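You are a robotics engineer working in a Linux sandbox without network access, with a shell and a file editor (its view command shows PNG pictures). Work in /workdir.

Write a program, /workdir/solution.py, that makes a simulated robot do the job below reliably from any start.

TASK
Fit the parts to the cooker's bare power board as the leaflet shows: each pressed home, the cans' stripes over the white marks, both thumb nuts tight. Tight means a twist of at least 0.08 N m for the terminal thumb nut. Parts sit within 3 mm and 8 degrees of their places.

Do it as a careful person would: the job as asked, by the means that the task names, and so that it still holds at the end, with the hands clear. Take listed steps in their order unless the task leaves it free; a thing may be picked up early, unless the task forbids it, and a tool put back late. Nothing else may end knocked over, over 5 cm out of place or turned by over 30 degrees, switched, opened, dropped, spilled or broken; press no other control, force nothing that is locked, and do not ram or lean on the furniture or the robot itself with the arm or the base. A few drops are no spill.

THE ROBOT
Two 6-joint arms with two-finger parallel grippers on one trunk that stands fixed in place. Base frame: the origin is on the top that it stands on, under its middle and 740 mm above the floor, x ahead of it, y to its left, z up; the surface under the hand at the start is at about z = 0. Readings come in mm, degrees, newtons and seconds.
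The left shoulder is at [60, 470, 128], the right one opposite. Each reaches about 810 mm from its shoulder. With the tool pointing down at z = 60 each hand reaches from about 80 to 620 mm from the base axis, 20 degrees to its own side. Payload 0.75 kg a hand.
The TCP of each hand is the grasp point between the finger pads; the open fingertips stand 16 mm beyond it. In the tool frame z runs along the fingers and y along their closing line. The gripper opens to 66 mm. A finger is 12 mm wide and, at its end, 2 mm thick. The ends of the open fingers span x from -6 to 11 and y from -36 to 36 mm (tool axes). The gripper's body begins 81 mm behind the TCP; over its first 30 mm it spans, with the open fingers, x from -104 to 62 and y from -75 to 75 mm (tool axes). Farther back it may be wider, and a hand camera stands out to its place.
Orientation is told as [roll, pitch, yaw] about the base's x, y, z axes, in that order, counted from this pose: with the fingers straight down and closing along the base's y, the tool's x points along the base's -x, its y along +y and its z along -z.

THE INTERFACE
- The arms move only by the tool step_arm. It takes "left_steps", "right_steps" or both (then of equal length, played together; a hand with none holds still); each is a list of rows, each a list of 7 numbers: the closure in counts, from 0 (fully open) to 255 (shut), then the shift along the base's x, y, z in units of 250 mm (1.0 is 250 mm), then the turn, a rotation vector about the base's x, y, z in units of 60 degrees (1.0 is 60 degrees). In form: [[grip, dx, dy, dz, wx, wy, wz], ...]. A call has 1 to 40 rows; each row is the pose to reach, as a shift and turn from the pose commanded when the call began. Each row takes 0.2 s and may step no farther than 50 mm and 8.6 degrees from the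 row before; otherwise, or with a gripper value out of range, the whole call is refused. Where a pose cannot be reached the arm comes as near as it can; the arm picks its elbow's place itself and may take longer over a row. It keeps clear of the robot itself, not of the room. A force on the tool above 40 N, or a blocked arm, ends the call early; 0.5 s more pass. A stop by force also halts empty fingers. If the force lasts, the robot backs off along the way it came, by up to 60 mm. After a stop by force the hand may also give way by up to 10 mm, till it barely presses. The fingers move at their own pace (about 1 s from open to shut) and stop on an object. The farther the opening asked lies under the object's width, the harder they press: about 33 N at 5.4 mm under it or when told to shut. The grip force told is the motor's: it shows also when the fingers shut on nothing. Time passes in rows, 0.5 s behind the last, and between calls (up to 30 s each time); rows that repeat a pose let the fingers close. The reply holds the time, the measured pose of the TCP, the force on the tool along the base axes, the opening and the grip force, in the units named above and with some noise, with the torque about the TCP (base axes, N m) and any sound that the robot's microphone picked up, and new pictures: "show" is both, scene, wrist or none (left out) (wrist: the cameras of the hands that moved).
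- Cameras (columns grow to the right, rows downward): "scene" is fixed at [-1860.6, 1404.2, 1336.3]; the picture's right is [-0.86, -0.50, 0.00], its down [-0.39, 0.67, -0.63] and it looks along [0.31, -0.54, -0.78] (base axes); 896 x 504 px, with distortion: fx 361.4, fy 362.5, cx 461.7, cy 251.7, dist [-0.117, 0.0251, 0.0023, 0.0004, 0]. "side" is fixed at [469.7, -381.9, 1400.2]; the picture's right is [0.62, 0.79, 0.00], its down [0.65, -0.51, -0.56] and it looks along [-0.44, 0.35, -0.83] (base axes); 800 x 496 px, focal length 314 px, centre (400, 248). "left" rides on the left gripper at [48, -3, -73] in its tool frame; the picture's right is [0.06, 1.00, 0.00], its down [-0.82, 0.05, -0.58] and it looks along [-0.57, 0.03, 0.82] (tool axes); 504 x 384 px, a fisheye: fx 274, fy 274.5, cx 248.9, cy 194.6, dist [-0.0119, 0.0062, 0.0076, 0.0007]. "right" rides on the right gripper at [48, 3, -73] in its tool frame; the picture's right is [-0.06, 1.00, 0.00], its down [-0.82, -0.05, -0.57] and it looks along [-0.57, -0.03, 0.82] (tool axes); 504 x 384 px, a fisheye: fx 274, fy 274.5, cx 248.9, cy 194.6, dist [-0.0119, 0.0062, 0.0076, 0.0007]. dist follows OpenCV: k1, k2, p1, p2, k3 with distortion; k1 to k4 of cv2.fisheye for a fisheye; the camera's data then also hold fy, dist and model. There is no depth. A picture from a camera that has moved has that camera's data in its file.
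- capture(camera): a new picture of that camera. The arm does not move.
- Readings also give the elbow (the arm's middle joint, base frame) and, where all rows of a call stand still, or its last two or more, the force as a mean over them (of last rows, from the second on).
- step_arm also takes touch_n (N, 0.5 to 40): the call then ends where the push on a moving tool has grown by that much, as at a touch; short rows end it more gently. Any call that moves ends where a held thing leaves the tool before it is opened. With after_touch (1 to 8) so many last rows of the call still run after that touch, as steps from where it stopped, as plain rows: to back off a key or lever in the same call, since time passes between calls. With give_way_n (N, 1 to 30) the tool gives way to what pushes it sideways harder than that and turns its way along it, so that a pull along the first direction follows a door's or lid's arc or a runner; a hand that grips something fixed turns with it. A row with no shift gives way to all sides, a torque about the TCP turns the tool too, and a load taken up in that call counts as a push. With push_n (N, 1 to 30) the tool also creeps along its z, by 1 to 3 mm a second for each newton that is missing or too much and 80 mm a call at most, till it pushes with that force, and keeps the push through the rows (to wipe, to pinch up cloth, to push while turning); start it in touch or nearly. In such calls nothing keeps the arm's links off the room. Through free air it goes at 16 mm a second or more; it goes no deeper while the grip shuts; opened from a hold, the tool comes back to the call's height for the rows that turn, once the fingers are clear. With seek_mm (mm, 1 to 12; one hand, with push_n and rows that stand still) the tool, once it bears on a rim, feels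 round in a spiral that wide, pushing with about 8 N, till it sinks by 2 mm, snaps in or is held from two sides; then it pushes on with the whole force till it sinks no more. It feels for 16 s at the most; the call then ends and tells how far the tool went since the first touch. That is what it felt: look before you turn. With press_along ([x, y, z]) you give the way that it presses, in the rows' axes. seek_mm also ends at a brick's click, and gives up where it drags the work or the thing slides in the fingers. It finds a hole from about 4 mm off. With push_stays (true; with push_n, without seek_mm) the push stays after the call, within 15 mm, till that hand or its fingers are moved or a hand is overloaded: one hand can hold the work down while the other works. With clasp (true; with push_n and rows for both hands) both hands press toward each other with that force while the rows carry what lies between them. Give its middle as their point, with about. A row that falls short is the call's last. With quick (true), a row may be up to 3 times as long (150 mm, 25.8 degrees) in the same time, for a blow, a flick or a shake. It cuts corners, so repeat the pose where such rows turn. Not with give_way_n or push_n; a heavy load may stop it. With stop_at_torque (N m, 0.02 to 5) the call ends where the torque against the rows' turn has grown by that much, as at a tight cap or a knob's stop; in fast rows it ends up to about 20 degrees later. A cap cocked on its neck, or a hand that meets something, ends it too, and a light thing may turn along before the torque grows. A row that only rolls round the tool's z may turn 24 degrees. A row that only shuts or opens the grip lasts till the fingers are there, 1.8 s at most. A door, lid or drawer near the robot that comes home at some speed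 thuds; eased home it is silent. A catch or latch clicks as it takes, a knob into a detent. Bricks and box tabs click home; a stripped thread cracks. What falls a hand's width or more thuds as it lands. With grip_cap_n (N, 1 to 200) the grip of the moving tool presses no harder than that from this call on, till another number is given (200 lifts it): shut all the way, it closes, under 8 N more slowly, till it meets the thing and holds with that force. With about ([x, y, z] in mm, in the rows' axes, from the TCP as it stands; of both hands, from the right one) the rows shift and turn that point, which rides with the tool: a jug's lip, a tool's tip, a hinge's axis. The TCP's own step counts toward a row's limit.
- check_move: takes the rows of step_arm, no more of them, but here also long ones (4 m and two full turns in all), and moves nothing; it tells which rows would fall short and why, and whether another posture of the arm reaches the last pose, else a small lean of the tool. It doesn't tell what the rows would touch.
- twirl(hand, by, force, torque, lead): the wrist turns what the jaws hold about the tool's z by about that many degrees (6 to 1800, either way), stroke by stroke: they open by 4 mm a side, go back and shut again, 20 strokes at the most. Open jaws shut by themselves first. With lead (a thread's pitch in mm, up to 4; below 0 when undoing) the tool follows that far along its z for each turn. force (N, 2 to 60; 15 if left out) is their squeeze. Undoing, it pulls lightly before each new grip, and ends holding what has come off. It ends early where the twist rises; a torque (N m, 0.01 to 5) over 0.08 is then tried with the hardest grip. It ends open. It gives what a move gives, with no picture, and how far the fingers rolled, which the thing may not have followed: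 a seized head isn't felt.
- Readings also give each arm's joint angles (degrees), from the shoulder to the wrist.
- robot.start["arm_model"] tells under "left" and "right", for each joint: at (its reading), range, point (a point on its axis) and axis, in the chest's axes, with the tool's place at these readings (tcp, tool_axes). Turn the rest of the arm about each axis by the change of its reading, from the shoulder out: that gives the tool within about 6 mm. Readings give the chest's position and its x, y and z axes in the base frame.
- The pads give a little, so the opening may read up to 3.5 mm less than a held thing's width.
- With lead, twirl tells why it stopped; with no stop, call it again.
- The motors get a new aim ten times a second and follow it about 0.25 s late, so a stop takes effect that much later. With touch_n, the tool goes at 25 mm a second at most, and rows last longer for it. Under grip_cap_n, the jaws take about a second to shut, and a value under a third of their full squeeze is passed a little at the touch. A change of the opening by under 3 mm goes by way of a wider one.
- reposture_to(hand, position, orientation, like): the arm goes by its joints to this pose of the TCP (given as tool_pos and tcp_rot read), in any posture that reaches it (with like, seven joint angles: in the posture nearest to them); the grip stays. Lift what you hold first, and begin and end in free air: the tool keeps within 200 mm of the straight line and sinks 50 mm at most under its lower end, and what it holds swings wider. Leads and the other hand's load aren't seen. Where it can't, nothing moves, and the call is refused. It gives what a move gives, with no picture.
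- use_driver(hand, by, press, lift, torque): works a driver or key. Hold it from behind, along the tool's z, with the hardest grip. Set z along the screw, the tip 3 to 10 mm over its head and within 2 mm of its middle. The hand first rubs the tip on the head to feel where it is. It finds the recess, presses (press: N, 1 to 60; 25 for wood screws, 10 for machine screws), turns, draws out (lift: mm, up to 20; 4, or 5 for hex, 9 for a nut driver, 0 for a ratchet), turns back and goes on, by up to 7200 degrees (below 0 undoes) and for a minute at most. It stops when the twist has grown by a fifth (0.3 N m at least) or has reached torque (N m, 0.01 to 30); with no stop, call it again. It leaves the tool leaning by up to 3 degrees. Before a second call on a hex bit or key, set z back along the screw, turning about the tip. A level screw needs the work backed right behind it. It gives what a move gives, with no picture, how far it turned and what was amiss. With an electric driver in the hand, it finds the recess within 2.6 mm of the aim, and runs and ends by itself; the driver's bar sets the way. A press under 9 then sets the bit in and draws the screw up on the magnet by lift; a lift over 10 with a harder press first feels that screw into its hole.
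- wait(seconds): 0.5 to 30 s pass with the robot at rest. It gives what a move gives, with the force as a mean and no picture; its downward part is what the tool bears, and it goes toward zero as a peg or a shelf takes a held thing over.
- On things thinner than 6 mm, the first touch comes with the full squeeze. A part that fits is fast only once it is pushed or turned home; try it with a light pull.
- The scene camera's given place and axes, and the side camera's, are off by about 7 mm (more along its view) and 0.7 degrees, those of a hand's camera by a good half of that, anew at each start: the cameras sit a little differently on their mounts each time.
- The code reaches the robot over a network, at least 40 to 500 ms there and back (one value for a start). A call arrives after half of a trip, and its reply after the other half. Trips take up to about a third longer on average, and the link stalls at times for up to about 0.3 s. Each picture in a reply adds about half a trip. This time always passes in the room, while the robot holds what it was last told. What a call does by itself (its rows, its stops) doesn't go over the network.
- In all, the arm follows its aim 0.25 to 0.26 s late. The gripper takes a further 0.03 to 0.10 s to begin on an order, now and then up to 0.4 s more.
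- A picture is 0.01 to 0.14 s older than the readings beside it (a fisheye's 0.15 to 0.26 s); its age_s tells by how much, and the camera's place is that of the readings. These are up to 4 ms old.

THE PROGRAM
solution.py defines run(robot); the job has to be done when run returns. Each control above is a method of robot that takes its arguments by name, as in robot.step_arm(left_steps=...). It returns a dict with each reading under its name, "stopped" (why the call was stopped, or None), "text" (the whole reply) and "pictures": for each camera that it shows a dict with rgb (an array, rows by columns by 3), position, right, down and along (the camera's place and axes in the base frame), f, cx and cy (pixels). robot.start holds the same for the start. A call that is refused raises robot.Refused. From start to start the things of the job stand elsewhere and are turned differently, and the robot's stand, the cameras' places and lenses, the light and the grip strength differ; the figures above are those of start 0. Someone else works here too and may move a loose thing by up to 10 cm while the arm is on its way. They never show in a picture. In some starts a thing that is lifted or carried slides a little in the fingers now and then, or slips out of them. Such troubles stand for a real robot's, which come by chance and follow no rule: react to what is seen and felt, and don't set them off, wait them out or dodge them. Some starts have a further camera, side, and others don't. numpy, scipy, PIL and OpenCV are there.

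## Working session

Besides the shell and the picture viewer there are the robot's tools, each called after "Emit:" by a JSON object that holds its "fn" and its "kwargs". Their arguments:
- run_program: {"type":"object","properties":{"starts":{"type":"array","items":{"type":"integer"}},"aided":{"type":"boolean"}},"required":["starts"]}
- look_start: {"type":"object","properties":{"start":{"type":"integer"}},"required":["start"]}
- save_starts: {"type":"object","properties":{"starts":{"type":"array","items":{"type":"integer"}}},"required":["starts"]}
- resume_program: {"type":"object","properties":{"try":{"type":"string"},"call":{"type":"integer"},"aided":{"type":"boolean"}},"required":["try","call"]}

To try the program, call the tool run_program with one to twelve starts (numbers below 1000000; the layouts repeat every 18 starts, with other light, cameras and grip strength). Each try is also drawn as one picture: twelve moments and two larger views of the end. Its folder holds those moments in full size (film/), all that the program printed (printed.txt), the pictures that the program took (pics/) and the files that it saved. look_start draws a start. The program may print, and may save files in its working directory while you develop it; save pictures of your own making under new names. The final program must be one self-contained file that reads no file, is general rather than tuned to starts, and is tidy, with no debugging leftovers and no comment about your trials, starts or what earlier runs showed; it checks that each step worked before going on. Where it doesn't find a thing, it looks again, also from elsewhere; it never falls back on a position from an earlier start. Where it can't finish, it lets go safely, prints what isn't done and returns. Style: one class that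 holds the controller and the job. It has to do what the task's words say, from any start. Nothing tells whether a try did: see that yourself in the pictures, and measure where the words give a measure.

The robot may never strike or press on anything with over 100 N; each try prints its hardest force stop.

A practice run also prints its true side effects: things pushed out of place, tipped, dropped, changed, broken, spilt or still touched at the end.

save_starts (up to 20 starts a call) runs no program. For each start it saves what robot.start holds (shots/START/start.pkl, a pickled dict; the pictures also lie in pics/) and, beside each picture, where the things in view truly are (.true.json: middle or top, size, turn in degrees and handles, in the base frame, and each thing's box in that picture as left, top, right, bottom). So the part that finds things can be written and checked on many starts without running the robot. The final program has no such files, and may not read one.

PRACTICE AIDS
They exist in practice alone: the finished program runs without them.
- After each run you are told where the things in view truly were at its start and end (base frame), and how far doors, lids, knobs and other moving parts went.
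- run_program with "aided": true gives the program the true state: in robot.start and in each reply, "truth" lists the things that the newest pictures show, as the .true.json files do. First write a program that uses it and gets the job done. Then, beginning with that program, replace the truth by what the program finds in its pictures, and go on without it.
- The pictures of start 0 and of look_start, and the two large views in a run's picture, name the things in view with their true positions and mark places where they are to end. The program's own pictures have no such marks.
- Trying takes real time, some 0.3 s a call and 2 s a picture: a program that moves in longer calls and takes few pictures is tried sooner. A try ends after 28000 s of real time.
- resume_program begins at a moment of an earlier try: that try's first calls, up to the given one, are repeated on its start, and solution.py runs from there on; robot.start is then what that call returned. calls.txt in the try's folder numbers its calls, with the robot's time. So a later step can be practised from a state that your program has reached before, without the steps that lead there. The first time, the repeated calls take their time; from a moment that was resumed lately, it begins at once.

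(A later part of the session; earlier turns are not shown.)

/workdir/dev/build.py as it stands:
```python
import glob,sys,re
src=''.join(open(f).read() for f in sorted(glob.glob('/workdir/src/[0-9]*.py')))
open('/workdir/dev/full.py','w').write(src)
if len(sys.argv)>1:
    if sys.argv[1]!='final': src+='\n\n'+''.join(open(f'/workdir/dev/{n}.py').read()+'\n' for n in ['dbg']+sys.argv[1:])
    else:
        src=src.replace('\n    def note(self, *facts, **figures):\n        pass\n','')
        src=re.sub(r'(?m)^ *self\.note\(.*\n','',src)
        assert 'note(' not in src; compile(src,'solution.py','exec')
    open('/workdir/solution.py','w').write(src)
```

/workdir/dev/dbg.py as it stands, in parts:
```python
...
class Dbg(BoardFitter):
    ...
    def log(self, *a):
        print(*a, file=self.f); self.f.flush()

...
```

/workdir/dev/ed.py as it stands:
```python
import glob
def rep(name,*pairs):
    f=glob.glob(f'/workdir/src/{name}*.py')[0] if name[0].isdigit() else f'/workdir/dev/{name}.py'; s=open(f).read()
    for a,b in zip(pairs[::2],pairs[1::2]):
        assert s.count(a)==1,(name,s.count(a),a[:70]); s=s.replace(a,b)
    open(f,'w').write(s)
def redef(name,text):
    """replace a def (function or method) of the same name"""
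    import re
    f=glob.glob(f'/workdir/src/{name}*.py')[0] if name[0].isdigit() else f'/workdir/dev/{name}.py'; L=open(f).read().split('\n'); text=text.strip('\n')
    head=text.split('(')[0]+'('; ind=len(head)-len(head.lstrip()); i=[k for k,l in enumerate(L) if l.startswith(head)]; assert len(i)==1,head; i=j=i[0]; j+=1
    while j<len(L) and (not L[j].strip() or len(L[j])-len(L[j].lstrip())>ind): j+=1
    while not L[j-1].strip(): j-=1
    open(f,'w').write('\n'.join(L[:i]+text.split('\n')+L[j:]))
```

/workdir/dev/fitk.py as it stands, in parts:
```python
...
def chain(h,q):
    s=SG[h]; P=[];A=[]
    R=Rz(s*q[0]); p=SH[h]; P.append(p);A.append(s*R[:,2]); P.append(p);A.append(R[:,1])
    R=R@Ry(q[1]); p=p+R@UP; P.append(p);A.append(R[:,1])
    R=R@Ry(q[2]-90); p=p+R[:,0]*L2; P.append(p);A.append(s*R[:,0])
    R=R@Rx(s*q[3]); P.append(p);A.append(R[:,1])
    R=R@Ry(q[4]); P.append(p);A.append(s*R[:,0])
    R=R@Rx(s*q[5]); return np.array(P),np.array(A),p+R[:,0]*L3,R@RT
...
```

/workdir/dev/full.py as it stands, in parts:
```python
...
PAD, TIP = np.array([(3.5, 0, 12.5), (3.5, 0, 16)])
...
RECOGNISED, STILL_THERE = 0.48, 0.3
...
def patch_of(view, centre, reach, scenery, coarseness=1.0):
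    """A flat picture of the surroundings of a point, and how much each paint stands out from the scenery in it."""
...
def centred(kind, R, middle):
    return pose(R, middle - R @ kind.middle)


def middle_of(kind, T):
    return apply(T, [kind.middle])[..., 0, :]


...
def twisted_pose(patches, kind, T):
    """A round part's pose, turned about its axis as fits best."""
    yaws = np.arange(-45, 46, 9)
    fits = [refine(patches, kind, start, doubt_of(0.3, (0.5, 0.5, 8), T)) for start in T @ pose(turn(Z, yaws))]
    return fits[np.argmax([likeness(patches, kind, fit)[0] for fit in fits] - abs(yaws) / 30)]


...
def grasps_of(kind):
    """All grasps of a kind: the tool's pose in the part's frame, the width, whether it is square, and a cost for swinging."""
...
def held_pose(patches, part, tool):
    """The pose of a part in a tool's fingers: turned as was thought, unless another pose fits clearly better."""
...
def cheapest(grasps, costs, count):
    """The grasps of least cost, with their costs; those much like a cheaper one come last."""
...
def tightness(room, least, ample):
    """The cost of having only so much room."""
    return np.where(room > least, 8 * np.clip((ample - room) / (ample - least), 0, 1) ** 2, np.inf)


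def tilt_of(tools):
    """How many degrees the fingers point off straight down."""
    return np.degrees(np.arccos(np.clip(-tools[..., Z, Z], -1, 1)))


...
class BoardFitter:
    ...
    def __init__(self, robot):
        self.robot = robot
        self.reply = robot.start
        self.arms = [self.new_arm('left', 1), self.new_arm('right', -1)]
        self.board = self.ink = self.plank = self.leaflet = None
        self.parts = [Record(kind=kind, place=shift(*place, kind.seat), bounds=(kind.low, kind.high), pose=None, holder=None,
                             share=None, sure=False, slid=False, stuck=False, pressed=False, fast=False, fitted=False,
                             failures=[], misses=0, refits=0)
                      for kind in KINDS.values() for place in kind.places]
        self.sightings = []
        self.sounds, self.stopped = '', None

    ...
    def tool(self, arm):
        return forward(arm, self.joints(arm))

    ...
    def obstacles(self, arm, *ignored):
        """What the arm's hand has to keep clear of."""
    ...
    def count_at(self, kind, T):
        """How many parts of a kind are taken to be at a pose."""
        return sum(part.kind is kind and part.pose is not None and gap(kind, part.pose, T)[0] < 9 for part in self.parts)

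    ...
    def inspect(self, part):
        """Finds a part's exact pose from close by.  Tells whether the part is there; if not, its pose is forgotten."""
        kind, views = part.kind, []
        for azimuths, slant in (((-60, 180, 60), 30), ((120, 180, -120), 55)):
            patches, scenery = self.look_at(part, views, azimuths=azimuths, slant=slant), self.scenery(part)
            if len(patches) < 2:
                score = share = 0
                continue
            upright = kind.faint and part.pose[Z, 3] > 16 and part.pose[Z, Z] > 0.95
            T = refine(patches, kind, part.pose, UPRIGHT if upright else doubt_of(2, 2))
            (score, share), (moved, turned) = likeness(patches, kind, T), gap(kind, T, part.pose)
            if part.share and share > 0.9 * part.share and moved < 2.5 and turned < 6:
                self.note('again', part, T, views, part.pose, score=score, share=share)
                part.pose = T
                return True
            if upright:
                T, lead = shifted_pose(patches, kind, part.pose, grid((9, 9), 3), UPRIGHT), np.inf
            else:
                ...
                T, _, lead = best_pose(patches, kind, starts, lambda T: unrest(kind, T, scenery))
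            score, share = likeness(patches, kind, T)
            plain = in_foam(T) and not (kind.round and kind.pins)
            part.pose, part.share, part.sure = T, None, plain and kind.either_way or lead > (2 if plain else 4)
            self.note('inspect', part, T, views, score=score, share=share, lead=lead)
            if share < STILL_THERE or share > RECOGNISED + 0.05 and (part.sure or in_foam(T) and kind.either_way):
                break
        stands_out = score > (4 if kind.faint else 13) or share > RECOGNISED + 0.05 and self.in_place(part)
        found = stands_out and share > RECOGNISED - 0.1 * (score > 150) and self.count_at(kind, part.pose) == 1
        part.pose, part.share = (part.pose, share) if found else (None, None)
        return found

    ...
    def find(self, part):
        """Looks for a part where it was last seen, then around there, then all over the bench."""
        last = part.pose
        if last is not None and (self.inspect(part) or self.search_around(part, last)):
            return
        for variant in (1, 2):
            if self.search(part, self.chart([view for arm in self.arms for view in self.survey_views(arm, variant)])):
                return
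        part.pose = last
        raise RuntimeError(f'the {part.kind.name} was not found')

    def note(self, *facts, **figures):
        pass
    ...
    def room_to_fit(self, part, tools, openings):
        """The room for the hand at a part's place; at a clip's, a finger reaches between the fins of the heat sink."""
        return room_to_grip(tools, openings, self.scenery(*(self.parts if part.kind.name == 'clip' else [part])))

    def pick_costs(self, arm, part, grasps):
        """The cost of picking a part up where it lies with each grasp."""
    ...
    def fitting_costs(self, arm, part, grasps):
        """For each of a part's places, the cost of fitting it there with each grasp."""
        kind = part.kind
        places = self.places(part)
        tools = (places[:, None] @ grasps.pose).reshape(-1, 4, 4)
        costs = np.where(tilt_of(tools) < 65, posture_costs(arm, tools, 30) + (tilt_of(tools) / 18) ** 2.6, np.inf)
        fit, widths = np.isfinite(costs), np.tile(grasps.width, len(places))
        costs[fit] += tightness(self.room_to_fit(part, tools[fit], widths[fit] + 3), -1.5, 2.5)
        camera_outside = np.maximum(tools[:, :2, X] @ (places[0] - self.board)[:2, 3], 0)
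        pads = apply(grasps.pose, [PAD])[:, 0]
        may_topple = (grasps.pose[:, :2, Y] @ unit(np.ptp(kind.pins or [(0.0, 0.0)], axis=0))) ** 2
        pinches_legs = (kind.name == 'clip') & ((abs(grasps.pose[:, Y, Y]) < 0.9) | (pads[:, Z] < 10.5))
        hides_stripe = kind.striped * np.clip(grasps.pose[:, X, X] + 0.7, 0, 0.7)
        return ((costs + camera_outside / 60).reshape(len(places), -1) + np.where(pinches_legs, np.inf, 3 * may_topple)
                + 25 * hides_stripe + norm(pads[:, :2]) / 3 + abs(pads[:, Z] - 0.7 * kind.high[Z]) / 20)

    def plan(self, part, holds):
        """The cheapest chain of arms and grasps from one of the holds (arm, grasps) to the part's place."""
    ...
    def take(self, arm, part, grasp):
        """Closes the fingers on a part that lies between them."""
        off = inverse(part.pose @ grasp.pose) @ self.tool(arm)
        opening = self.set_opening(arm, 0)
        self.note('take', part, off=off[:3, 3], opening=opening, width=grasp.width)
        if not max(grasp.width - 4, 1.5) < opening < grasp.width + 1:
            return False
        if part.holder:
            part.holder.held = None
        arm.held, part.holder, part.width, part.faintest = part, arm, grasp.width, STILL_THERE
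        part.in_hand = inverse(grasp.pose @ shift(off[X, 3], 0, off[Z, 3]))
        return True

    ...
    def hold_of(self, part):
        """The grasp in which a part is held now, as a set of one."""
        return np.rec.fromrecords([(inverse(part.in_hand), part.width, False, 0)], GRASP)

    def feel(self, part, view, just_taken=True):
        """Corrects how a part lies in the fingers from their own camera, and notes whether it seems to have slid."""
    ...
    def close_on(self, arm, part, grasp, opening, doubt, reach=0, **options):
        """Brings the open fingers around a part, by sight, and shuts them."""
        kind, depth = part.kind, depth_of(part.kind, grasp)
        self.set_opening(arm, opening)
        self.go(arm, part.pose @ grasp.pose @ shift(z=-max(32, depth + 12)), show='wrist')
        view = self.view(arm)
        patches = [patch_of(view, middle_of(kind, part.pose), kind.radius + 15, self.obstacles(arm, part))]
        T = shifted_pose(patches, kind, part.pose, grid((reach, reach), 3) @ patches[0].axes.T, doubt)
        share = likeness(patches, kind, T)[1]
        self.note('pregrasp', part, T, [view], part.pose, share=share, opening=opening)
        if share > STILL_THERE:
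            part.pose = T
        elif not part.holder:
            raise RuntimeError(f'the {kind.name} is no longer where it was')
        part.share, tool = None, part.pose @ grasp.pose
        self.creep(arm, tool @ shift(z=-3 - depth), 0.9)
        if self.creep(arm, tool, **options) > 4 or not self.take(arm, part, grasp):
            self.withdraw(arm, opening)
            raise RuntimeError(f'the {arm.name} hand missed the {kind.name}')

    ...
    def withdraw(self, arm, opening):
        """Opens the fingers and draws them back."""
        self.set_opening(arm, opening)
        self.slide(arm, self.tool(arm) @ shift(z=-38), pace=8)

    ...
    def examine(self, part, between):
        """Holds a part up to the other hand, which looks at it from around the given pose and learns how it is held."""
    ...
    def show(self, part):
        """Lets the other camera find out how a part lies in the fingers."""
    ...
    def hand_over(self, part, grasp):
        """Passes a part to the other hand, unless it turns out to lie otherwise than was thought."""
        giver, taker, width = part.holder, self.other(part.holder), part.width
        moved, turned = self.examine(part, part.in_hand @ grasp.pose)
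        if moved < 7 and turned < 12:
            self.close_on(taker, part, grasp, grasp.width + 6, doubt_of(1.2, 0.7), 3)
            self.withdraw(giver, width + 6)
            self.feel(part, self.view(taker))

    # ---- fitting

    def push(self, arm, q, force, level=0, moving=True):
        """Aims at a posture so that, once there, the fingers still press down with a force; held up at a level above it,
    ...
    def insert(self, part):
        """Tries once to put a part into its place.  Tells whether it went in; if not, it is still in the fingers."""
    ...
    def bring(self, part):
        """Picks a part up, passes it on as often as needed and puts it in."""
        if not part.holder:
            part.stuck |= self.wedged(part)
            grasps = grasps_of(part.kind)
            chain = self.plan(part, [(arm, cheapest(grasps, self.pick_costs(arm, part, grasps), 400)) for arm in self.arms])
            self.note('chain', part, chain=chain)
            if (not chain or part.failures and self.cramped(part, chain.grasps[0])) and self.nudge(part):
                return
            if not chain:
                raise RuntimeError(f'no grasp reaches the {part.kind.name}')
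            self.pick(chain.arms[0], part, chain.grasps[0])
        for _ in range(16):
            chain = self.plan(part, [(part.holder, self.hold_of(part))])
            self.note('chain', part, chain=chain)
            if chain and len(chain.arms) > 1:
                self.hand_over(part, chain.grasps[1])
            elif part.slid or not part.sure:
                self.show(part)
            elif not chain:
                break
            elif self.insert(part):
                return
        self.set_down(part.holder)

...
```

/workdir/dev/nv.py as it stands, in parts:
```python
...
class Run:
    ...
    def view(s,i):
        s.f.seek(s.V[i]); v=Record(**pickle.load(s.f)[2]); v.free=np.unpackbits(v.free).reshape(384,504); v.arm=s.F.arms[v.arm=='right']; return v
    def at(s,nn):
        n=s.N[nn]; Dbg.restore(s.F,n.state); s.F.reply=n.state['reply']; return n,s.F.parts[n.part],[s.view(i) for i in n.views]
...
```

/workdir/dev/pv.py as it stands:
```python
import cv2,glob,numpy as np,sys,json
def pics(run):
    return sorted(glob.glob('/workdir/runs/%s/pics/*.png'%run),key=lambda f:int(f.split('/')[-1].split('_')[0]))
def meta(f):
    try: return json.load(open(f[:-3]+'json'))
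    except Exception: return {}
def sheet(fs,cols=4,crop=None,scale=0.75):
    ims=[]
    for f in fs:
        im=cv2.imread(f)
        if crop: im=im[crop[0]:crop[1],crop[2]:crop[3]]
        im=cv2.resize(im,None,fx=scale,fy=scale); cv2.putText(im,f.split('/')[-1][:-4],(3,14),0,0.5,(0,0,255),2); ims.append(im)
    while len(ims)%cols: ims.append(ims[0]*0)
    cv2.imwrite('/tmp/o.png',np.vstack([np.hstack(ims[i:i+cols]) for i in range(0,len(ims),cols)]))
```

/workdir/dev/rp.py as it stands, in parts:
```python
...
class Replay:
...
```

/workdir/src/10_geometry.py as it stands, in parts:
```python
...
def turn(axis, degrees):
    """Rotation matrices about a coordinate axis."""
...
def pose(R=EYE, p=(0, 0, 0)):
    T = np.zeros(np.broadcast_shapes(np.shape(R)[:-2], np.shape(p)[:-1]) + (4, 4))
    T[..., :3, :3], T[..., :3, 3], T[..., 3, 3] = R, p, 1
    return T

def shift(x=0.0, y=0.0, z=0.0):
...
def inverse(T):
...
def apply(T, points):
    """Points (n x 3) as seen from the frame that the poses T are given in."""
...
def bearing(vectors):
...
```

```bash
cd /workdir/dev; cat > /tmp/pl.py <<'E'
import sys; sys.path.insert(0,'/workdir/dev')
from rp import *
r=Replay(36,126); F=r.F
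i=[p.kind.name for p in F.parts].index('buzzer')
for p in F.parts[:i+1]: p.pose=F.board@p.place
part=F.parts[i]; kind=part.kind
G=grasps_of(kind)
def desc(g): return (apply(g.pose,[PAD])[0].round(1).tolist(), 'tilt',round(float(tilt_of(g.pose))), 'yaw', round(float(bearing(g.pose[:3,Y]))))
for stuck in (False,True):
  for up in (0,2.6):
    part.holder=None; part.stuck=stuck; part.pose=F.board@part.place@shift(z=up); part.failures=[G[0].pose]*stuck
    ch=F.plan(part,[(arm,cheapest(G,F.pick_costs(arm,part,G),400)) for arm in F.arms])
    print(stuck,up,round(ch.cost,1),[a.name for a in ch.arms],[desc(g) for g in ch.grasps])
arm=F.arms[1]; part.holder=arm; arm.held=part; part.width=14
g=ch.grasps[0]
for dz in (-1,0,0.5,1,2):
    part.in_hand=inverse(g.pose@shift(z=dz))
    c=F.plan(part,[(arm,F.hold_of(part))])
    print(dz,c and (round(c.cost,1),[a.name for a in c.arms],[desc(g) for g in c.grasps]), F.fitting_costs(arm,part,F.hold_of(part)).min())
E
timeout 100 python3 /tmp/pl.py; grep -h " chain" ../runs/032_start*/log.txt | cut -c1-170 | head -8
```

```text
False 0 0.2 ['right'] [([0.0, 0.0, 7.5], 'tilt', 0, 'yaw', 90)]
False 2.6 0.2 ['right'] [([0.0, 0.0, 7.5], 'tilt', 0, 'yaw', 90)]
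True 0 14.2 ['right'] [([0.0, 0.0, 5.0], 'tilt', 0, 'yaw', -90)]
True 2.6 10.1 ['right'] [([0.0, 0.0, 2.5], 'tilt', 0, 'yaw', -90)]
-1 (np.float64(3.3), ['right'], [([0.0, 0.0, 3.5], 'tilt', 0, 'yaw', -90)]) 3.3000000000000087
0 (np.float64(6.4), ['right'], [([0.0, 0.0, 2.5], 'tilt', 0, 'yaw', -90)]) 6.350000000000012
0.5 (np.float64(30.5), ['right', 'left', 'right'], [([0.0, 0.0, 2.0], 'tilt', 0, 'yaw', -90), ([0.0, 0.0, 2.5], 'tilt', 180, 'yaw', 180), ([0.0, 0.0, 7.5], 'tilt', 0, 'yaw', 90)]) inf
1 (np.float64(31.4), ['right', 'left', 'right'], [([0.0, 0.0, 1.5], 'tilt', 0, 'yaw', -90), ([0.0, 0.0, 2.5], 'tilt', 180, 'yaw', 180), ([0.0, 0.0, 7.5], 'tilt', 0, 'yaw', 90)]) inf
2 (np.float64(36.3), ['right', 'left', 'right'], [([0.0, 0.0, 0.5], 'tilt', 0, 'yaw', -90), ([0.0, 0.0, 2.5], 'tilt', 180, 'yaw', 180), ([0.0, 0.0, 7.5], 'tilt', 0, 'yaw', 90)]) inf
n34 #106 chain R 0.2 (w5 t0 p[0.0 0.0 11.0]) picktilt 0 
n38 #115 chain R 0.3 (w5 t0 p[-0.1 0.2 11.7]) 
n53 #131 chain R 0.2 (w5 t0 p[0.0 0.0 11.0]) picktilt 1 
n57 #138 chain R 0.3 (w5 t2 p[-0.3 -0.0 11.1]) 
n73 #157 chain L 5.1 (w30 t15 p[-5.5 0.0 20.5]) picktilt 28 
n77 #166 chain L 2.6 (w30 t15 p[-4.8 0.4 20.6]) 
n92 #182 chain R 0.6 (w12 t0 p[0.0 0.0 13.0]) picktilt 0 
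n96 #191 chain R 0.2 (w12 t0 p[0.0 0.1 13.5]) 
```

```bash
cd /workdir/runs; for d in 032_start* 031_start* 030_start*; do [ -f $d/log.txt ] || continue; echo "== $d"; awk '/==== buzzer/{f=1} /==== blue can/{f=0} f' $d/log.txt | grep "^n" | grep "chain\|examine\|sits\|TROUBLE\|force=-1" | cut -d' ' -f3- | sed 's/ p\[[^]]*\]//g; s/sure=//; s/slid=//; s/sounds=.*//; s/score.*//' | cut -c1-70 | tr '\n' '|'; echo; done | cut -c1-900; cd ../dev; python3 -c "
from pv import *
N=lambda f:int(f.split('/')[-1].split('_')[0])
a=[f for f in pics('036_start126') if 744<=N(f)<=783]
b=[f for f in pics('036_start114') if N(f)<707][-11:]
c=[f for f in pics('036_start126') if N(f) in (869,)]+[f for f in pics('036_start114') if N(f) in (781,)]
sheet(a+c[:1]+b+c[1:],6,(50,210,170,330),1.95)"
```

```text
== 032_start101
chain LR 14.8 (w14 t120) (w14 t0) picktilt 29 |chain LR 12.5 (w14 t119) (w14 t0) |examine d[-0.1 1.6 1.7] r[-0.5 -0.7 0.0] True False sc=[31.6 69.9]|chain R 0.9 (w14 t2) |push  force=-1 off=[1.1 1.0 6.1] |chain R 1.1 (w14 t2) |push  force=-1 off=[0.8 0.9 6.4] |chain R 1.4 (w14 t2) |examine d[-1.2 1.1 -1.9] r[-4.9 -5.1 -166.5] False False sc=[30.1 53.1|chain R 0.8 (w14 t3) |push  force=-1 off=[0.8 1.5 6.8] |sits d[0.8 0.2 -0.3] r[-0.5 -1.3 0.0] |push  force=-1 off=[0.2 0.6 0.6] |
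== 032_start103
chain L 1.1 (w14 t15) picktilt 12 |chain L 0.8 (w14 t15) |examine d[-0.6 3.3 0.2] r[-7.9 39.2 169.5] False False sc=[22.6 47.1]|chain L 10.5 (w14 t28) |push  force=-1 off=[0.2 -0.6 5.6] |chain LR 15.4 (w14 t165) (w14 t0) picktilt 26 |chain LR 14.9 (w14 t165) (w14 t0) |examine d[4.4 0.2 -1.4] r[-14.3 175.3 -2.8] False False sc=[32.0 70.6]|chain L 4.2 (w14 t19) |push  force=-1 off=[0.3 0.1 5.3] |sits d[1.3 -0.0 -0.2] r[-0.6 2.0 0.3] |chain R 0.5 (w14 t0) picktilt 5 |chain R 0.4 (w14 t1) |examine d[-2.8 -2.8 1.3] r[9.9 -2.6 -8.2] False False sc=[15.4 45.7]|chain R 1.2 (w14 t9) |push  force=-1 off=[1.7 1.3 6.0] |sits d[0.4 0.2 0.5] r[-0.2 -2.2 -0.1] |push  force=-1 off=[0.5 0.2 0.4] |
== 032_start104
chain LR 16.6 (w14 t120) (w14 t0) picktilt 30 |chain LR 14.2 (w14 t120) (w14 t0) |examine d[0.1 -0.9 -1.8] r[0.4 0.3 0.0] True False sc=[22.8 62.9]|chain R 0.9 (w14 t0) |push  force=-1 off=[-1.1 1.1 5.7] |chain R 0.9 (w14 t0) |push  force=-1 off=[2.2 0.8 6.8] |chain R 1.0 (w14 t0) |examine d[2.2 0.7 -1.0] r[-6.9 -6.9 -147.2] False False sc=[30.5 54.4]|chain R 0.7 (w14 t7) |push  force=-1 off=[1.4 1.0 6.6] |chain R 2.0 (w14 t7) |push  force=-1 off=[1.2 0.9 7.9] |chain R 1.9 (w14 t7) |push  force=-1 off=[0.8 1.2 7.6] |chain R 1.8 (w14 t6) |push  force=-1 off=[-0.2 1.2 7.3] |sits d[1.2 0.2 -0.0] r[0.5 0.4 -0.0] |push  force=-1 off=[0.7 1.1 1.9] |
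== 032_start105
chain L 1.3 (w14 t15) picktilt 17 |chain L 1.4 (w14 t16) |examine d[0.6 -1.4 1.1] r[-0.7 0.6 1.9] False False sc=[28.9 51.9]|chain L 1.6 (w14 t16) |push  force=-1 off=[0.7 -0.6 5.2] |sits d[0.9 -0.1 -0.3] r[-0.3 -0.2 -0.0] |push  force=-1 off=[0.4 -0.3 0.7] |
== 032_start106
chain LR 19.0 (w14 t105) (w14 t0) picktilt 15 |chain LR 17.6 (w14 t105) (w14 t0) |examine d[-0.0 -1.1 0.7] r[0.7 0.0 0.0] True False sc=[24.3 62.1]|chain R 1.2 (w14 t2) |push  force=-1 off=[-0.2 1.7 6.0] |sits d[0.5 0.3 0.6] r[-1.5 0.8 0.0] |push  force=-1 off=[0.2 -0.5 3.8] |
== 032_start107

== 032_start108
chain RL 18.6 (w14 t120) (w14 t15) picktilt 31 |chain RL 15.6 (w14 t119) (w14 t15) |examine d[1.7 -1.9 -0.3] r[-0.5 0.1 -0.2] True False sc=[15.0 66.6]|chain L 1.4 (w14 t17) |push  force=-1 off=[0.4 -0.9 5.0] |sits d[1.1 -0.1 -0.2] r[0.0 -0.1 -0.1] |push  force=-1 off=[0.4 0.3 0.6] |
== 032_start109
chain LR 16.7 (w14 t120) (w14 t0) picktilt 30 |chain LR 13.8 (w14 t121) (w14 t0) |examine d[-0.5 1.9 -0.6] r[1.7 0.0 0.1] True False sc=[21.2 57.7]|chain R 1.3 (w14 t2) |push  force=-1 off=[0.0 2.1 5.9] |sits d[-0.6 0.1 0.4] r[-1.0 0.3 -0.0] |push  force=-1 off=[0.5 0.3 1.7] |
== 032_start110
chain LR 31.7 (w14 t120) (w14 t0) picktilt 38 |TROUBLE  why=the left hand missed the buzzer|chain LR 37.5 (w14 t120) (w14 t0) picktilt 37 |chain LR 26.2 (w14 t135) (w14 t15) picktilt 45 |chain LR 15.1 (w14 t135) (w14 t15) |examine d[0.8 -0.7 -1.9] r[-0.2 -0.9 -0.1] True False sc=[14.4 58.0]|chain R 2.3 (w14 t15) |push  force=-1 off=[0.5 1.1 4.6] |sits d[0.8 0.2 0.3] r[-1.8 -0.0 -0.1] |push  force=-1 off=[0.4 -1.0 3.2] |
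== 032_start111
chain LR 17.2 (w14 t120) (w14 t0) picktilt 31 |chain LR 13.8 (w14 t120) (w14 t0) |examine d[1.2 -0.8 0.9] r[0.4 -0.1 -0.2] True False sc=[22.1 60.6]|chain R 1.3 (w14 t1) |push  force=-1 off=[0.7 2.0 7.7] |chain R 1.3 (w14 t1) |push  force=-1 off=[-0.3 1.3 6.7] |sits d[-0.0 0.0 -0.3] r[0.6 -0.7 -0.0] |push  force=-1 off=[0.5 -0.9 1.2] |
== 032_start113
chain R 1.1 (w14 t15) picktilt 15 |chain R 0.9 (w14 t15) |examine d[2.1 1.5 0.7] r[1.5 0.6 101.4] False False sc=[38.4 64.9]|chain R 4.2 (w14 t17) |push  force=-1 off=[0.6 1.5 6.8] |sits d[-0.7 -0.2 -0.7] r[-1.8 2.3 0.0] |push  force=-1 off=[-0.2 -0.2 2.2] |
== 032_start117
chain L 1.3 (w14 t15) picktilt 17 |chain L 0.9 (w14 t16) |examine d[-0.6 -1.6 0.6] r[-0.8 -0.3 58.0] False False sc=[18.4 48.7]|chain LRL 33.9 (w14 t16) (w14 t135) (w14 t15) |examine d[-2.0 -0.2 1.5] r[-0.3 -0.6 3.1] True False sc=[27.7 59.6]|chain RL 18.3 (w14 t134) (w14 t15) |examine d[-1.2 1.2 0.2] r[-0.4 -0.4 -0.0] True False sc=[18.9 62.7]|chain L 2.2 (w14 t14) |push  force=-1 off=[0.8 -0.9 6.9] |sits d[-0.4 -0.1 -0.2] r[0.6 1.8 -0.0] |push  force=-1 off=[-0.1 0.8 2.8] |
== 031_start85

== 030_start90

== 030_start91

== 030_start95

== 030_start97
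```

View /tmp/o.png

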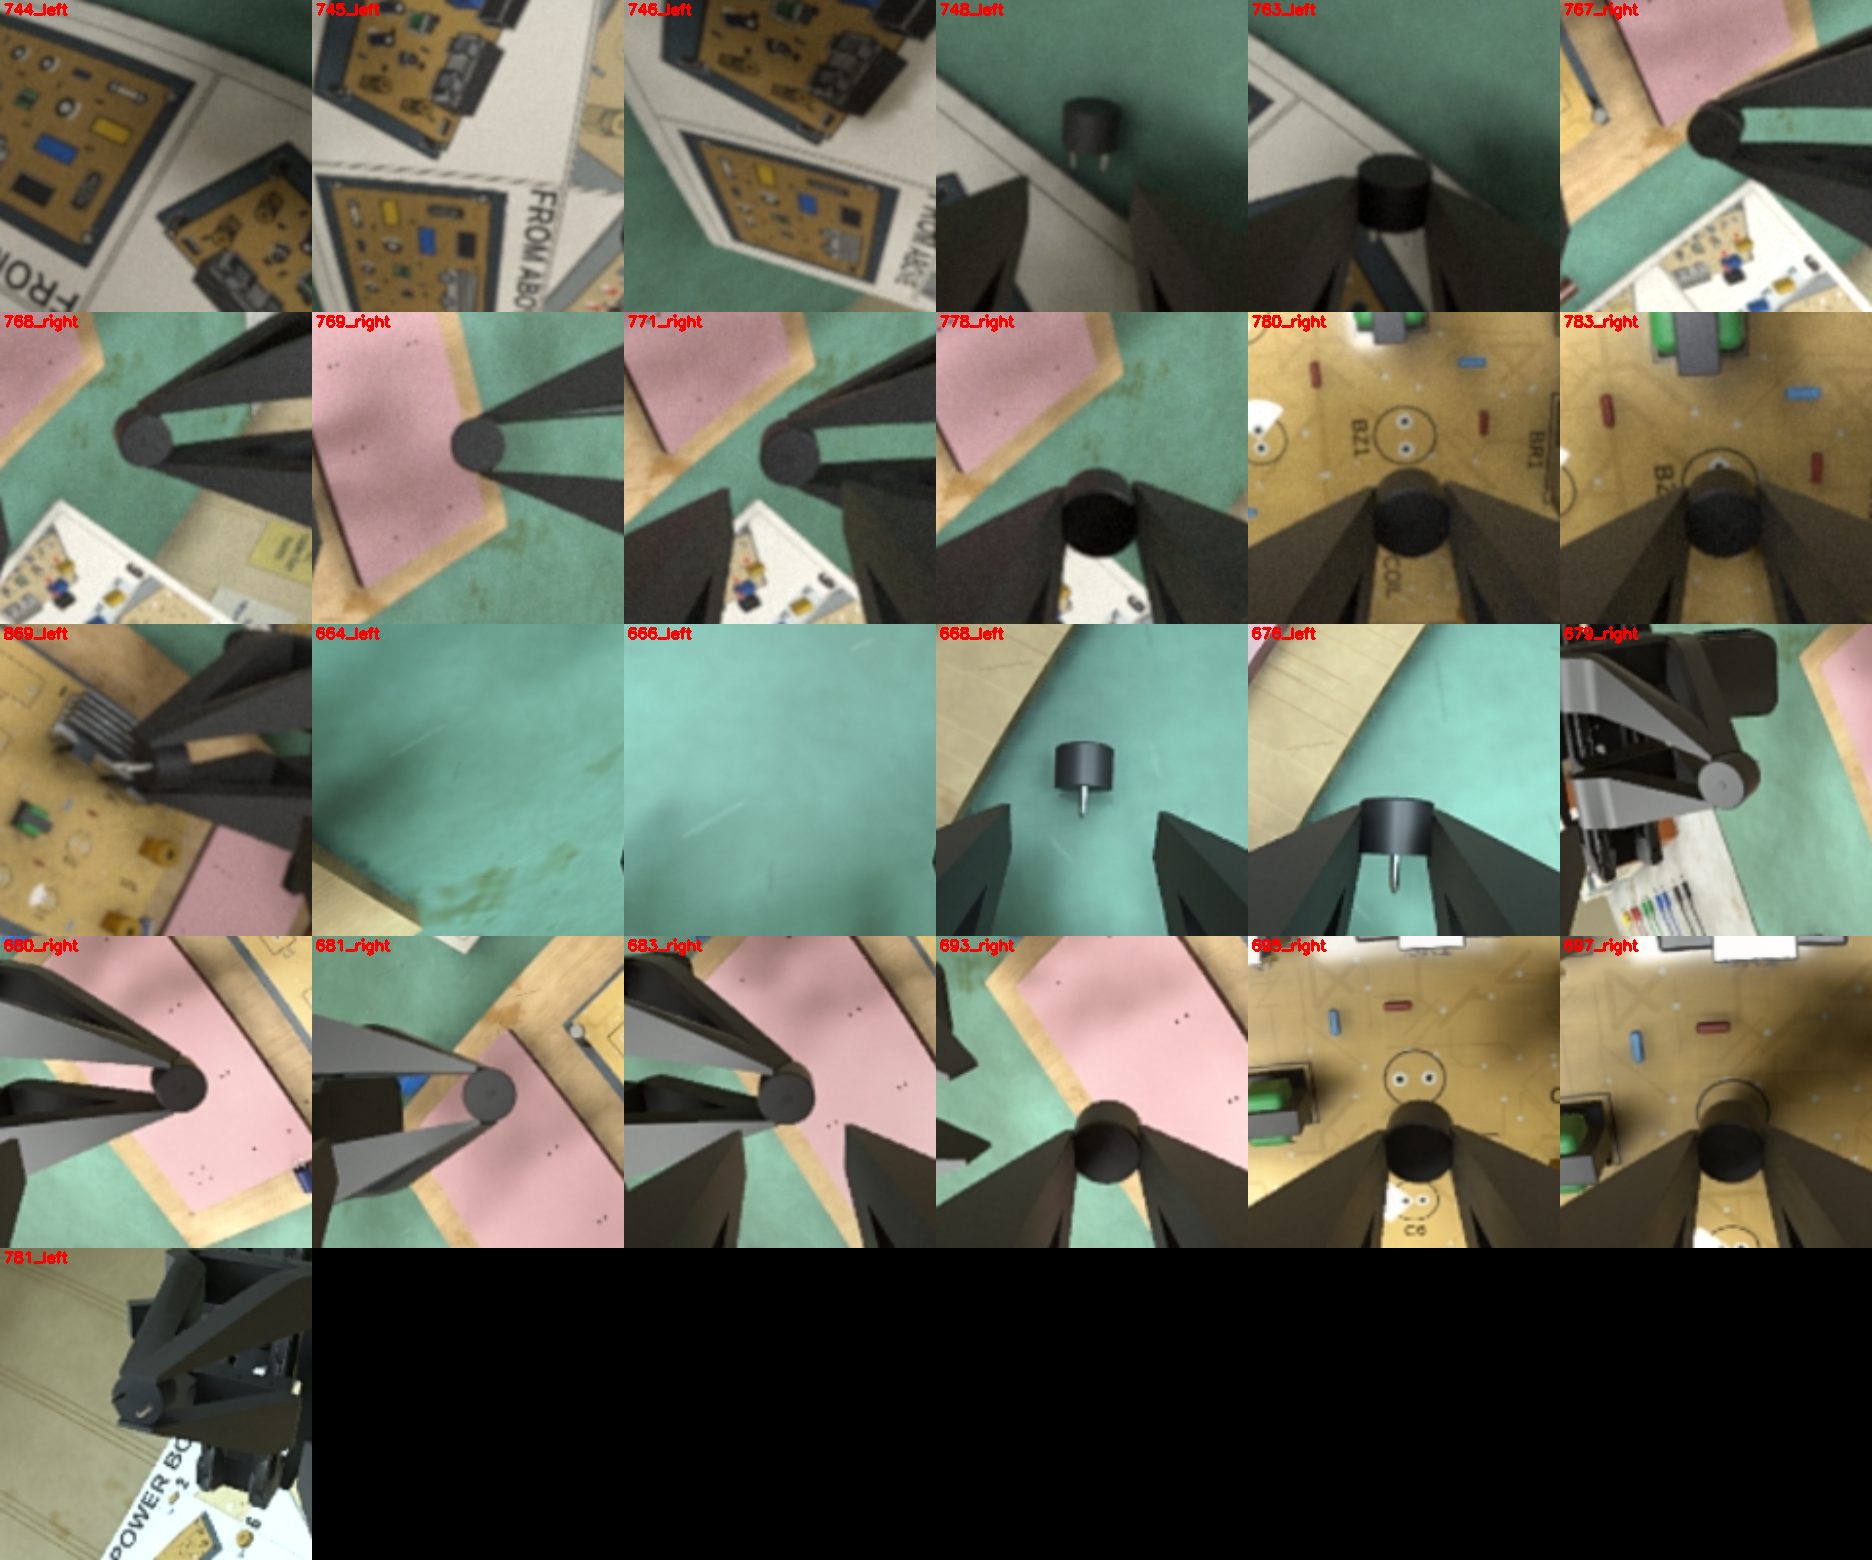

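```bash
cd /workdir/dev; cat > /tmp/tw.py <<'E'
import sys; sys.path.insert(0,'/workdir/dev')
from nv import *
import re
for st in map(int,sys.argv[1:]):
    R=Run('32:%d'%st); F=R.F; on=False
    for line in open(R.dir+'/log.txt'):
        if '====' in line: on='buzzer' in line
        m=re.match(r'n(\d+) #\d+ examine.*sure=False',line)
        if not(on and m): continue
        n,part,views=R.at(int(m[1])); kind=part.kind; giver=part.holder; tool=F.tool(giver); ref=part.pose.copy(); old=tool@part.in_hand
        res=[]
        for dy in (0,17,-17,30):
            base=centred(kind,ref[:3,:3]@turn(Z,dy),middle_of(kind,old))
            part.in_hand=inverse(tool)@base; part.sure,part.slid=True,False
            patches=[patch_of(v,middle_of(kind,base),kind.radius+20,F.obstacles(v.arm,part)) for v in views]
            P=held_pose(patches,part,tool); below=(inverse(base)@views[-1].pose)[Z,3]<-70
            if below: P=twisted_pose(patches,kind,P)
            D=inverse(ref)@P
            res.append((dy,round((float(bearing(D[:3,X]))+90)%180-90),round(float(np.degrees(np.arccos(min(D[Z,Z],1)))))))
        print(st,m[1],below,res,flush=True)
E
(timeout 280 python3 /tmp/tw.py 101 104 105 & timeout 280 python3 /tmp/tw.py 113 117 103; wait)
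cat > /tmp/e.py <<'E'
from ed import *
rep('55','''            upright = kind.faint and part.pose[Z, 3] > 16 and part.pose[Z, Z] > 0.95
''','''            upright = on_stand(kind, part.pose)
''','''        found = stands_out and share > RECOGNISED - 0.1 * (score > 150) and self.count_at(kind, part.pose) == 1
''','''        likely = part.lost or score > (8 if on_stand(kind, part.pose) else 150)
        found = stands_out and share > RECOGNISED - 0.1 * likely and self.count_at(kind, part.pose) == 1
''','''        part.pose = last
        raise''','''        part.pose, part.lost = last, True
        raise''')
rep('50','''share=None, sure=False, slid=False, stuck=False, pressed=False, fast=False, fitted=False,
                             failures=[], misses=0, refits=0)''','''share=None, lost=False, sure=False, slid=False, stuck=False, pressed=False, fast=False, fitted=False,
                             failures=[], fumbles=0, misses=0, refits=0)''')
rep('60','''        arm.held, part.holder, part.width, part.faintest = part, arm, grasp.width, STILL_THERE
''','''        arm.held, part.holder, part.width, part.faintest, part.fumbles = part, arm, grasp.width, STILL_THERE, 0
''','''            self.withdraw(arm, opening)
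            raise RuntimeError(f'the {arm.name} hand missed''','''            part.fumbles += 1
            self.withdraw(arm, opening)
            raise RuntimeError(f'the {arm.name} hand missed''','''            self.feel(part, self.view(taker))
''','''            self.feel(part, self.view(taker))
            # The buzzer may have rolled between the pads, which only its pins tell.
            if part.kind.name == 'buzzer':
                self.show(part)
''')
rep('70','''            self.note('chain', part, chain=chain)
            if chain and len(chain.arms) > 1:
''','''            self.note('chain', part, chain=chain)
            if part.fumbles > 2:
                break
            if chain and len(chain.arms) > 1:
''')
rep('58','''        costs[fit] += tightness(self.room_to_fit(part, tools[fit], widths[fit] + 3), -1.5, 2.5)
''','''        # A part that is already held too deep can still have its pins set in, and be pressed home afterwards.
        heights = (0, 2) if part.holder and kind.pins and len(grasps) == 1 else (0,)
        costs[fit] += np.min([7 * z + tightness(self.room_to_fit(part, shift(z=z) @ tools[fit], widths[fit] + 3), -1.5, 2.5)
                              for z in heights], 0)
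''')
E
PYTHONPATH=. python3 /tmp/e.py; grep -n "def in_foam" -B2 -A6 ../src/*.py
```

```text
113 370 True [(0, -7, 0), (17, 0, 0), (-17, 0, 0), (30, 3, 0)]
101 317 True [(0, 0, 0), (17, 0, 1), (-17, 0, 1), (30, 0, 1)]
117 313 True [(0, 1, 0), (17, 0, 0), (-17, 1, 0), (30, 2, 0)]
104 331 True [(0, 0, 0), (17, 0, 1), (-17, 0, 2), (30, 0, 1)]
105 301 True [(0, 1, 1), (17, 1, 3), (-17, 1, 2), (30, 1, 3)]
103 368 True [(0, 6, 1), (17, 5, 1), (-17, 0, 1), (30, 1, 1)]
103 399 True [(0, 1, 0), (17, 12, 1), (-17, 14, 1), (30, -3, 1)]
103 429 True [(0, -2, 1), (17, -6, 1), (-17, -16, 0), (30, 4, 3)]
../src/35_parts.py-208-
../src/35_parts.py-209-
../src/35_parts.py:210:def in_foam(T):
../src/35_parts.py-211-    return T[Z, Z] > 0.97 and abs(T[Z, 3] - FOAM_Z) < 3.5
../src/35_parts.py-212-
../src/35_parts.py-213-
../src/35_parts.py-214-def unrest(kind, T, scenery):
../src/35_parts.py-215-    """A penalty for a pose in which a part floats, or sinks into the scenery."""
../src/35_parts.py-216-    if kind.faint or T[Z, Z] > 0.95 and T[Z, 3] > kind.seat - 3:
```

```bash
cd /workdir/dev; cat > /tmp/e.py <<'E'
from ed import *
rep('35','''def unrest(kind, T, scenery):''','''def on_stand(kind, T):
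    return kind.faint and T[Z, 3] > 16 and T[Z, Z] > 0.95


def unrest(kind, T, scenery):''')
rep('70','part.fumbles > 2','part.fumbles > 1')
E
PYTHONPATH=. python3 /tmp/e.py; python3 build.py e0; (timeout 100 python3 /tmp/pl.py & timeout 250 python3 mock.py "range(29,30)" "range(18)" fast | tail -8; wait); awk '/==== buzzer/{f=1} /==== blue can/{f=0} f' ../runs/m_start29/log.txt | grep "^n" | cut -c1-110 | head -30; grep -n "faint=True\|faint" ../src/20_kit.py | cut -c1-200; python3 build.py final; python3 lint.py; diff /tmp/final_036.py ../solution.py
```

```text
False 0 0.2 ['right'] [([0.0, 0.0, 7.5], 'tilt', 0, 'yaw', 90)]
False 2.6 0.2 ['right'] [([0.0, 0.0, 7.5], 'tilt', 0, 'yaw', 90)]
True 0 14.2 ['right'] [([0.0, 0.0, 5.0], 'tilt', 0, 'yaw', -90)]
True 2.6 10.1 ['right'] [([0.0, 0.0, 2.5], 'tilt', 0, 'yaw', -90)]
-1 (np.float64(3.3), ['right'], [([0.0, 0.0, 3.5], 'tilt', 0, 'yaw', -90)]) 3.3000000000000087
0 (np.float64(6.4), ['right'], [([0.0, 0.0, 2.5], 'tilt', 0, 'yaw', -90)]) 6.350000000000012
0.5 (np.float64(16.3), ['right'], [([0.0, 0.0, 2.0], 'tilt', 0, 'yaw', -90)]) 16.250000000000007
1 (np.float64(17.4), ['right'], [([0.0, 0.0, 1.5], 'tilt', 0, 'yaw', -90)]) 17.400000000000006
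2 (np.float64(20.5), ['right'], [([0.0, 0.0, 0.5], 'tilt', 0, 'yaw', -90)]) 20.450000000000014
n159 #290 ==== buzzer  t=633 real=21
n160 #294 inspect at[57.8 158.9 6.0] up[0.6 -0.8 -0.0] score=50 share=0.70 lead=50
n161 #294 misfit  beside=289.77 above=-34.40 turned=90.91
n162 #294 chain LR 16.6 (w14 t120 p[0.0 0.0 2.5]) (w14 t0 p[0.0 0.0 7.5]) picktilt 30 
n163 #296 pregrasp d[0.0 0.0 0.0] r[0.0 0.0 0.0] share=0.70 opening=28.00
n164 #299 take  off=[0.0 -0.0 -0.0] opening=12.80 width=14.00
n165 #301 feel d[0.0 0.0 0.0] r[0.0 0.0 -0.0] best=0 score=50.00 share=0.70
n166 #301 chain LR 12.8 (w14 t120 p[-0.0 -0.0 2.5]) (w14 t0 p[0.0 0.0 7.5]) 
n167 #306 examine d[-0.0 -0.0 -0.0] r[-0.0 -0.0 0.0] sure=True slid=False sc=[50.0 70.0]
n168 #308 pregrasp d[0.0 0.0 0.0] r[0.0 0.0 0.0] share=0.70 opening=20.00
n169 #311 take  off=[0.0 0.0 -0.0] opening=12.80 width=14.00
n170 #314 feel d[-0.0 0.0 -0.0] r[0.0 0.0 -0.0] best=0 score=50.00 share=0.70
n171 #320 examine d[-0.0 0.0 -0.0] r[0.0 -0.0 -0.0] sure=True slid=False sc=[50.0 70.0]
n172 #320 chain R 0.8 (w14 t0 p[0.0 -0.0 7.5]) 
n173 #322 feel d[-0.0 0.0 -0.0] r[0.0 0.0 -0.0] best=0 score=50.00 share=0.70
n174 #322 hover  miss=[-0.3 -0.7 26.5]
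n175 #324 feel d[0.0 0.0 0.0] r[-0.0 -0.0 -0.0] best=0 score=50.00 share=0.70
n176 #324 hover  miss=[0.0 0.0 0.0]
n177 #326 push  force=-1 off=[-0.2 -0.5 0.0] sounds=snap F=[0.0 0.0 0.0]
n178 #333 sits d[-1.4 0.6 -0.0] r[0.3 0.7 0.0] score=50 share=0.70 flipped=50
n179 #336 inspect at[251.6 -61.7 45.5] up[-0.0 0.0 1.0] score=50 share=0.70 lead=50
n180 #336 chain R 0.2 (w14 t0 p[0.0 0.0 7.5]) picktilt 1 
n181 #338 pregrasp d[0.0 0.0 0.0] r[0.0 0.0 0.0] share=0.70 opening=28.00
n182 #341 take  off=[-0.0 -0.0 -0.0] opening=12.80 width=14.00
n183 #343 feel d[-0.0 0.0 0.0] r[0.0 0.0 0.0] best=0 score=50.00 share=0.70
n184 #343 chain R 0.0 (w14 t0 p[0.0 -0.0 7.5]) 
n185 #344 feel d[-0.0 -0.0 -0.0] r[-0.0 0.0 -0.0] best=0 score=50.00 share=0.70
n186 #344 hover  miss=[-0.3 -0.7 26.5]
n187 #346 feel d[0.0 0.0 0.0] r[0.0 -0.0 0.0] best=0 score=50.00 share=0.70
n188 #346 hover  miss=[0.0 0.0 0.0]
81:def kind_of(name, places, solids, grips, pins=(), either_way=True, ribs=(), seat=BOARD_Z, rests=(), entry=PIN, faint=False):
92:                  faint=faint, entry=entry, striped=grips[0].axis is None and not either_way,
137:            seat=53, entry=13, rests=[(x, y, 26.2) for x, y in STANDS], faint=True),
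145:            [grip(Y, 6.2, z=(2.2,))], seat=45.8, entry=10, rests=[(*np.mean(FUSE_RESTS, 0), 24.8)], faint=True),
2204 lines; longest 141 False False
822a823,826
> def on_stand(kind, T):
>     return kind.faint and T[Z, 3] > 16 and T[Z, Z] > 0.95
> 
> 
1099,1100c1103,1104
<                              share=None, sure=False, slid=False, stuck=False, pressed=False, fast=False, fitted=False,
<                              failures=[], misses=0, refits=0)
---
>                              share=None, lost=False, sure=False, slid=False, stuck=False, pressed=False, fast=False, fitted=False,
>                              failures=[], fumbles=0, misses=0, refits=0)
1566c1570
<             upright = kind.faint and part.pose[Z, 3] > 16 and part.pose[Z, Z] > 0.95
---
>             upright = on_stand(kind, part.pose)
1583c1587,1588
<         found = stands_out and share > RECOGNISED - 0.1 * (score > 150) and self.count_at(kind, part.pose) == 1
---
>         likely = part.lost or score > (8 if on_stand(kind, part.pose) else 150)
>         found = stands_out and share > RECOGNISED - 0.1 * likely and self.count_at(kind, part.pose) == 1
1607c1612
<         part.pose = last
---
>         part.pose, part.lost = last, True
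1664c1669,1672
<         costs[fit] += tightness(self.room_to_fit(part, tools[fit], widths[fit] + 3), -1.5, 2.5)
---
>         # A part that is already held too deep can still have its pins set in, and be pressed home afterwards.
>         heights = (0, 2) if part.holder and kind.pins and len(grasps) == 1 else (0,)
>         costs[fit] += np.min([7 * z + tightness(self.room_to_fit(part, shift(z=z) @ tools[fit], widths[fit] + 3), -1.5, 2.5)
>                               for z in heights], 0)
1727c1735
<         arm.held, part.holder, part.width, part.faintest = part, arm, grasp.width, STILL_THERE
---
>         arm.held, part.holder, part.width, part.faintest, part.fumbles = part, arm, grasp.width, STILL_THERE, 0
1777a1786
>             part.fumbles += 1
1922a1932,1934
>             # The buzzer may have rolled between the pads, which only its pins tell.
>             if part.kind.name == 'buzzer':
>                 self.show(part)
2060a2073,2074
>             if part.fumbles > 1:
>                 break
```

```bash
cd /workdir; grep -c TROUBLE runs/m_start29/log.txt; tail -2 runs/m_start29/log.txt | cut -c1-150; cp solution.py /tmp/final_037.py; rm -rf /tmp/src_037; cp -r src /tmp/src_037; python3 -c "import solution; print('ok')"; grep -c "self.note" solution.py
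```

```text
0
  view 233 left choke
n327 #650 sits d[-1.1 -0.6 -0.0] r[-0.4 0.6 -0.0] score=50 share=0.70 flipped=50
ok
0
```

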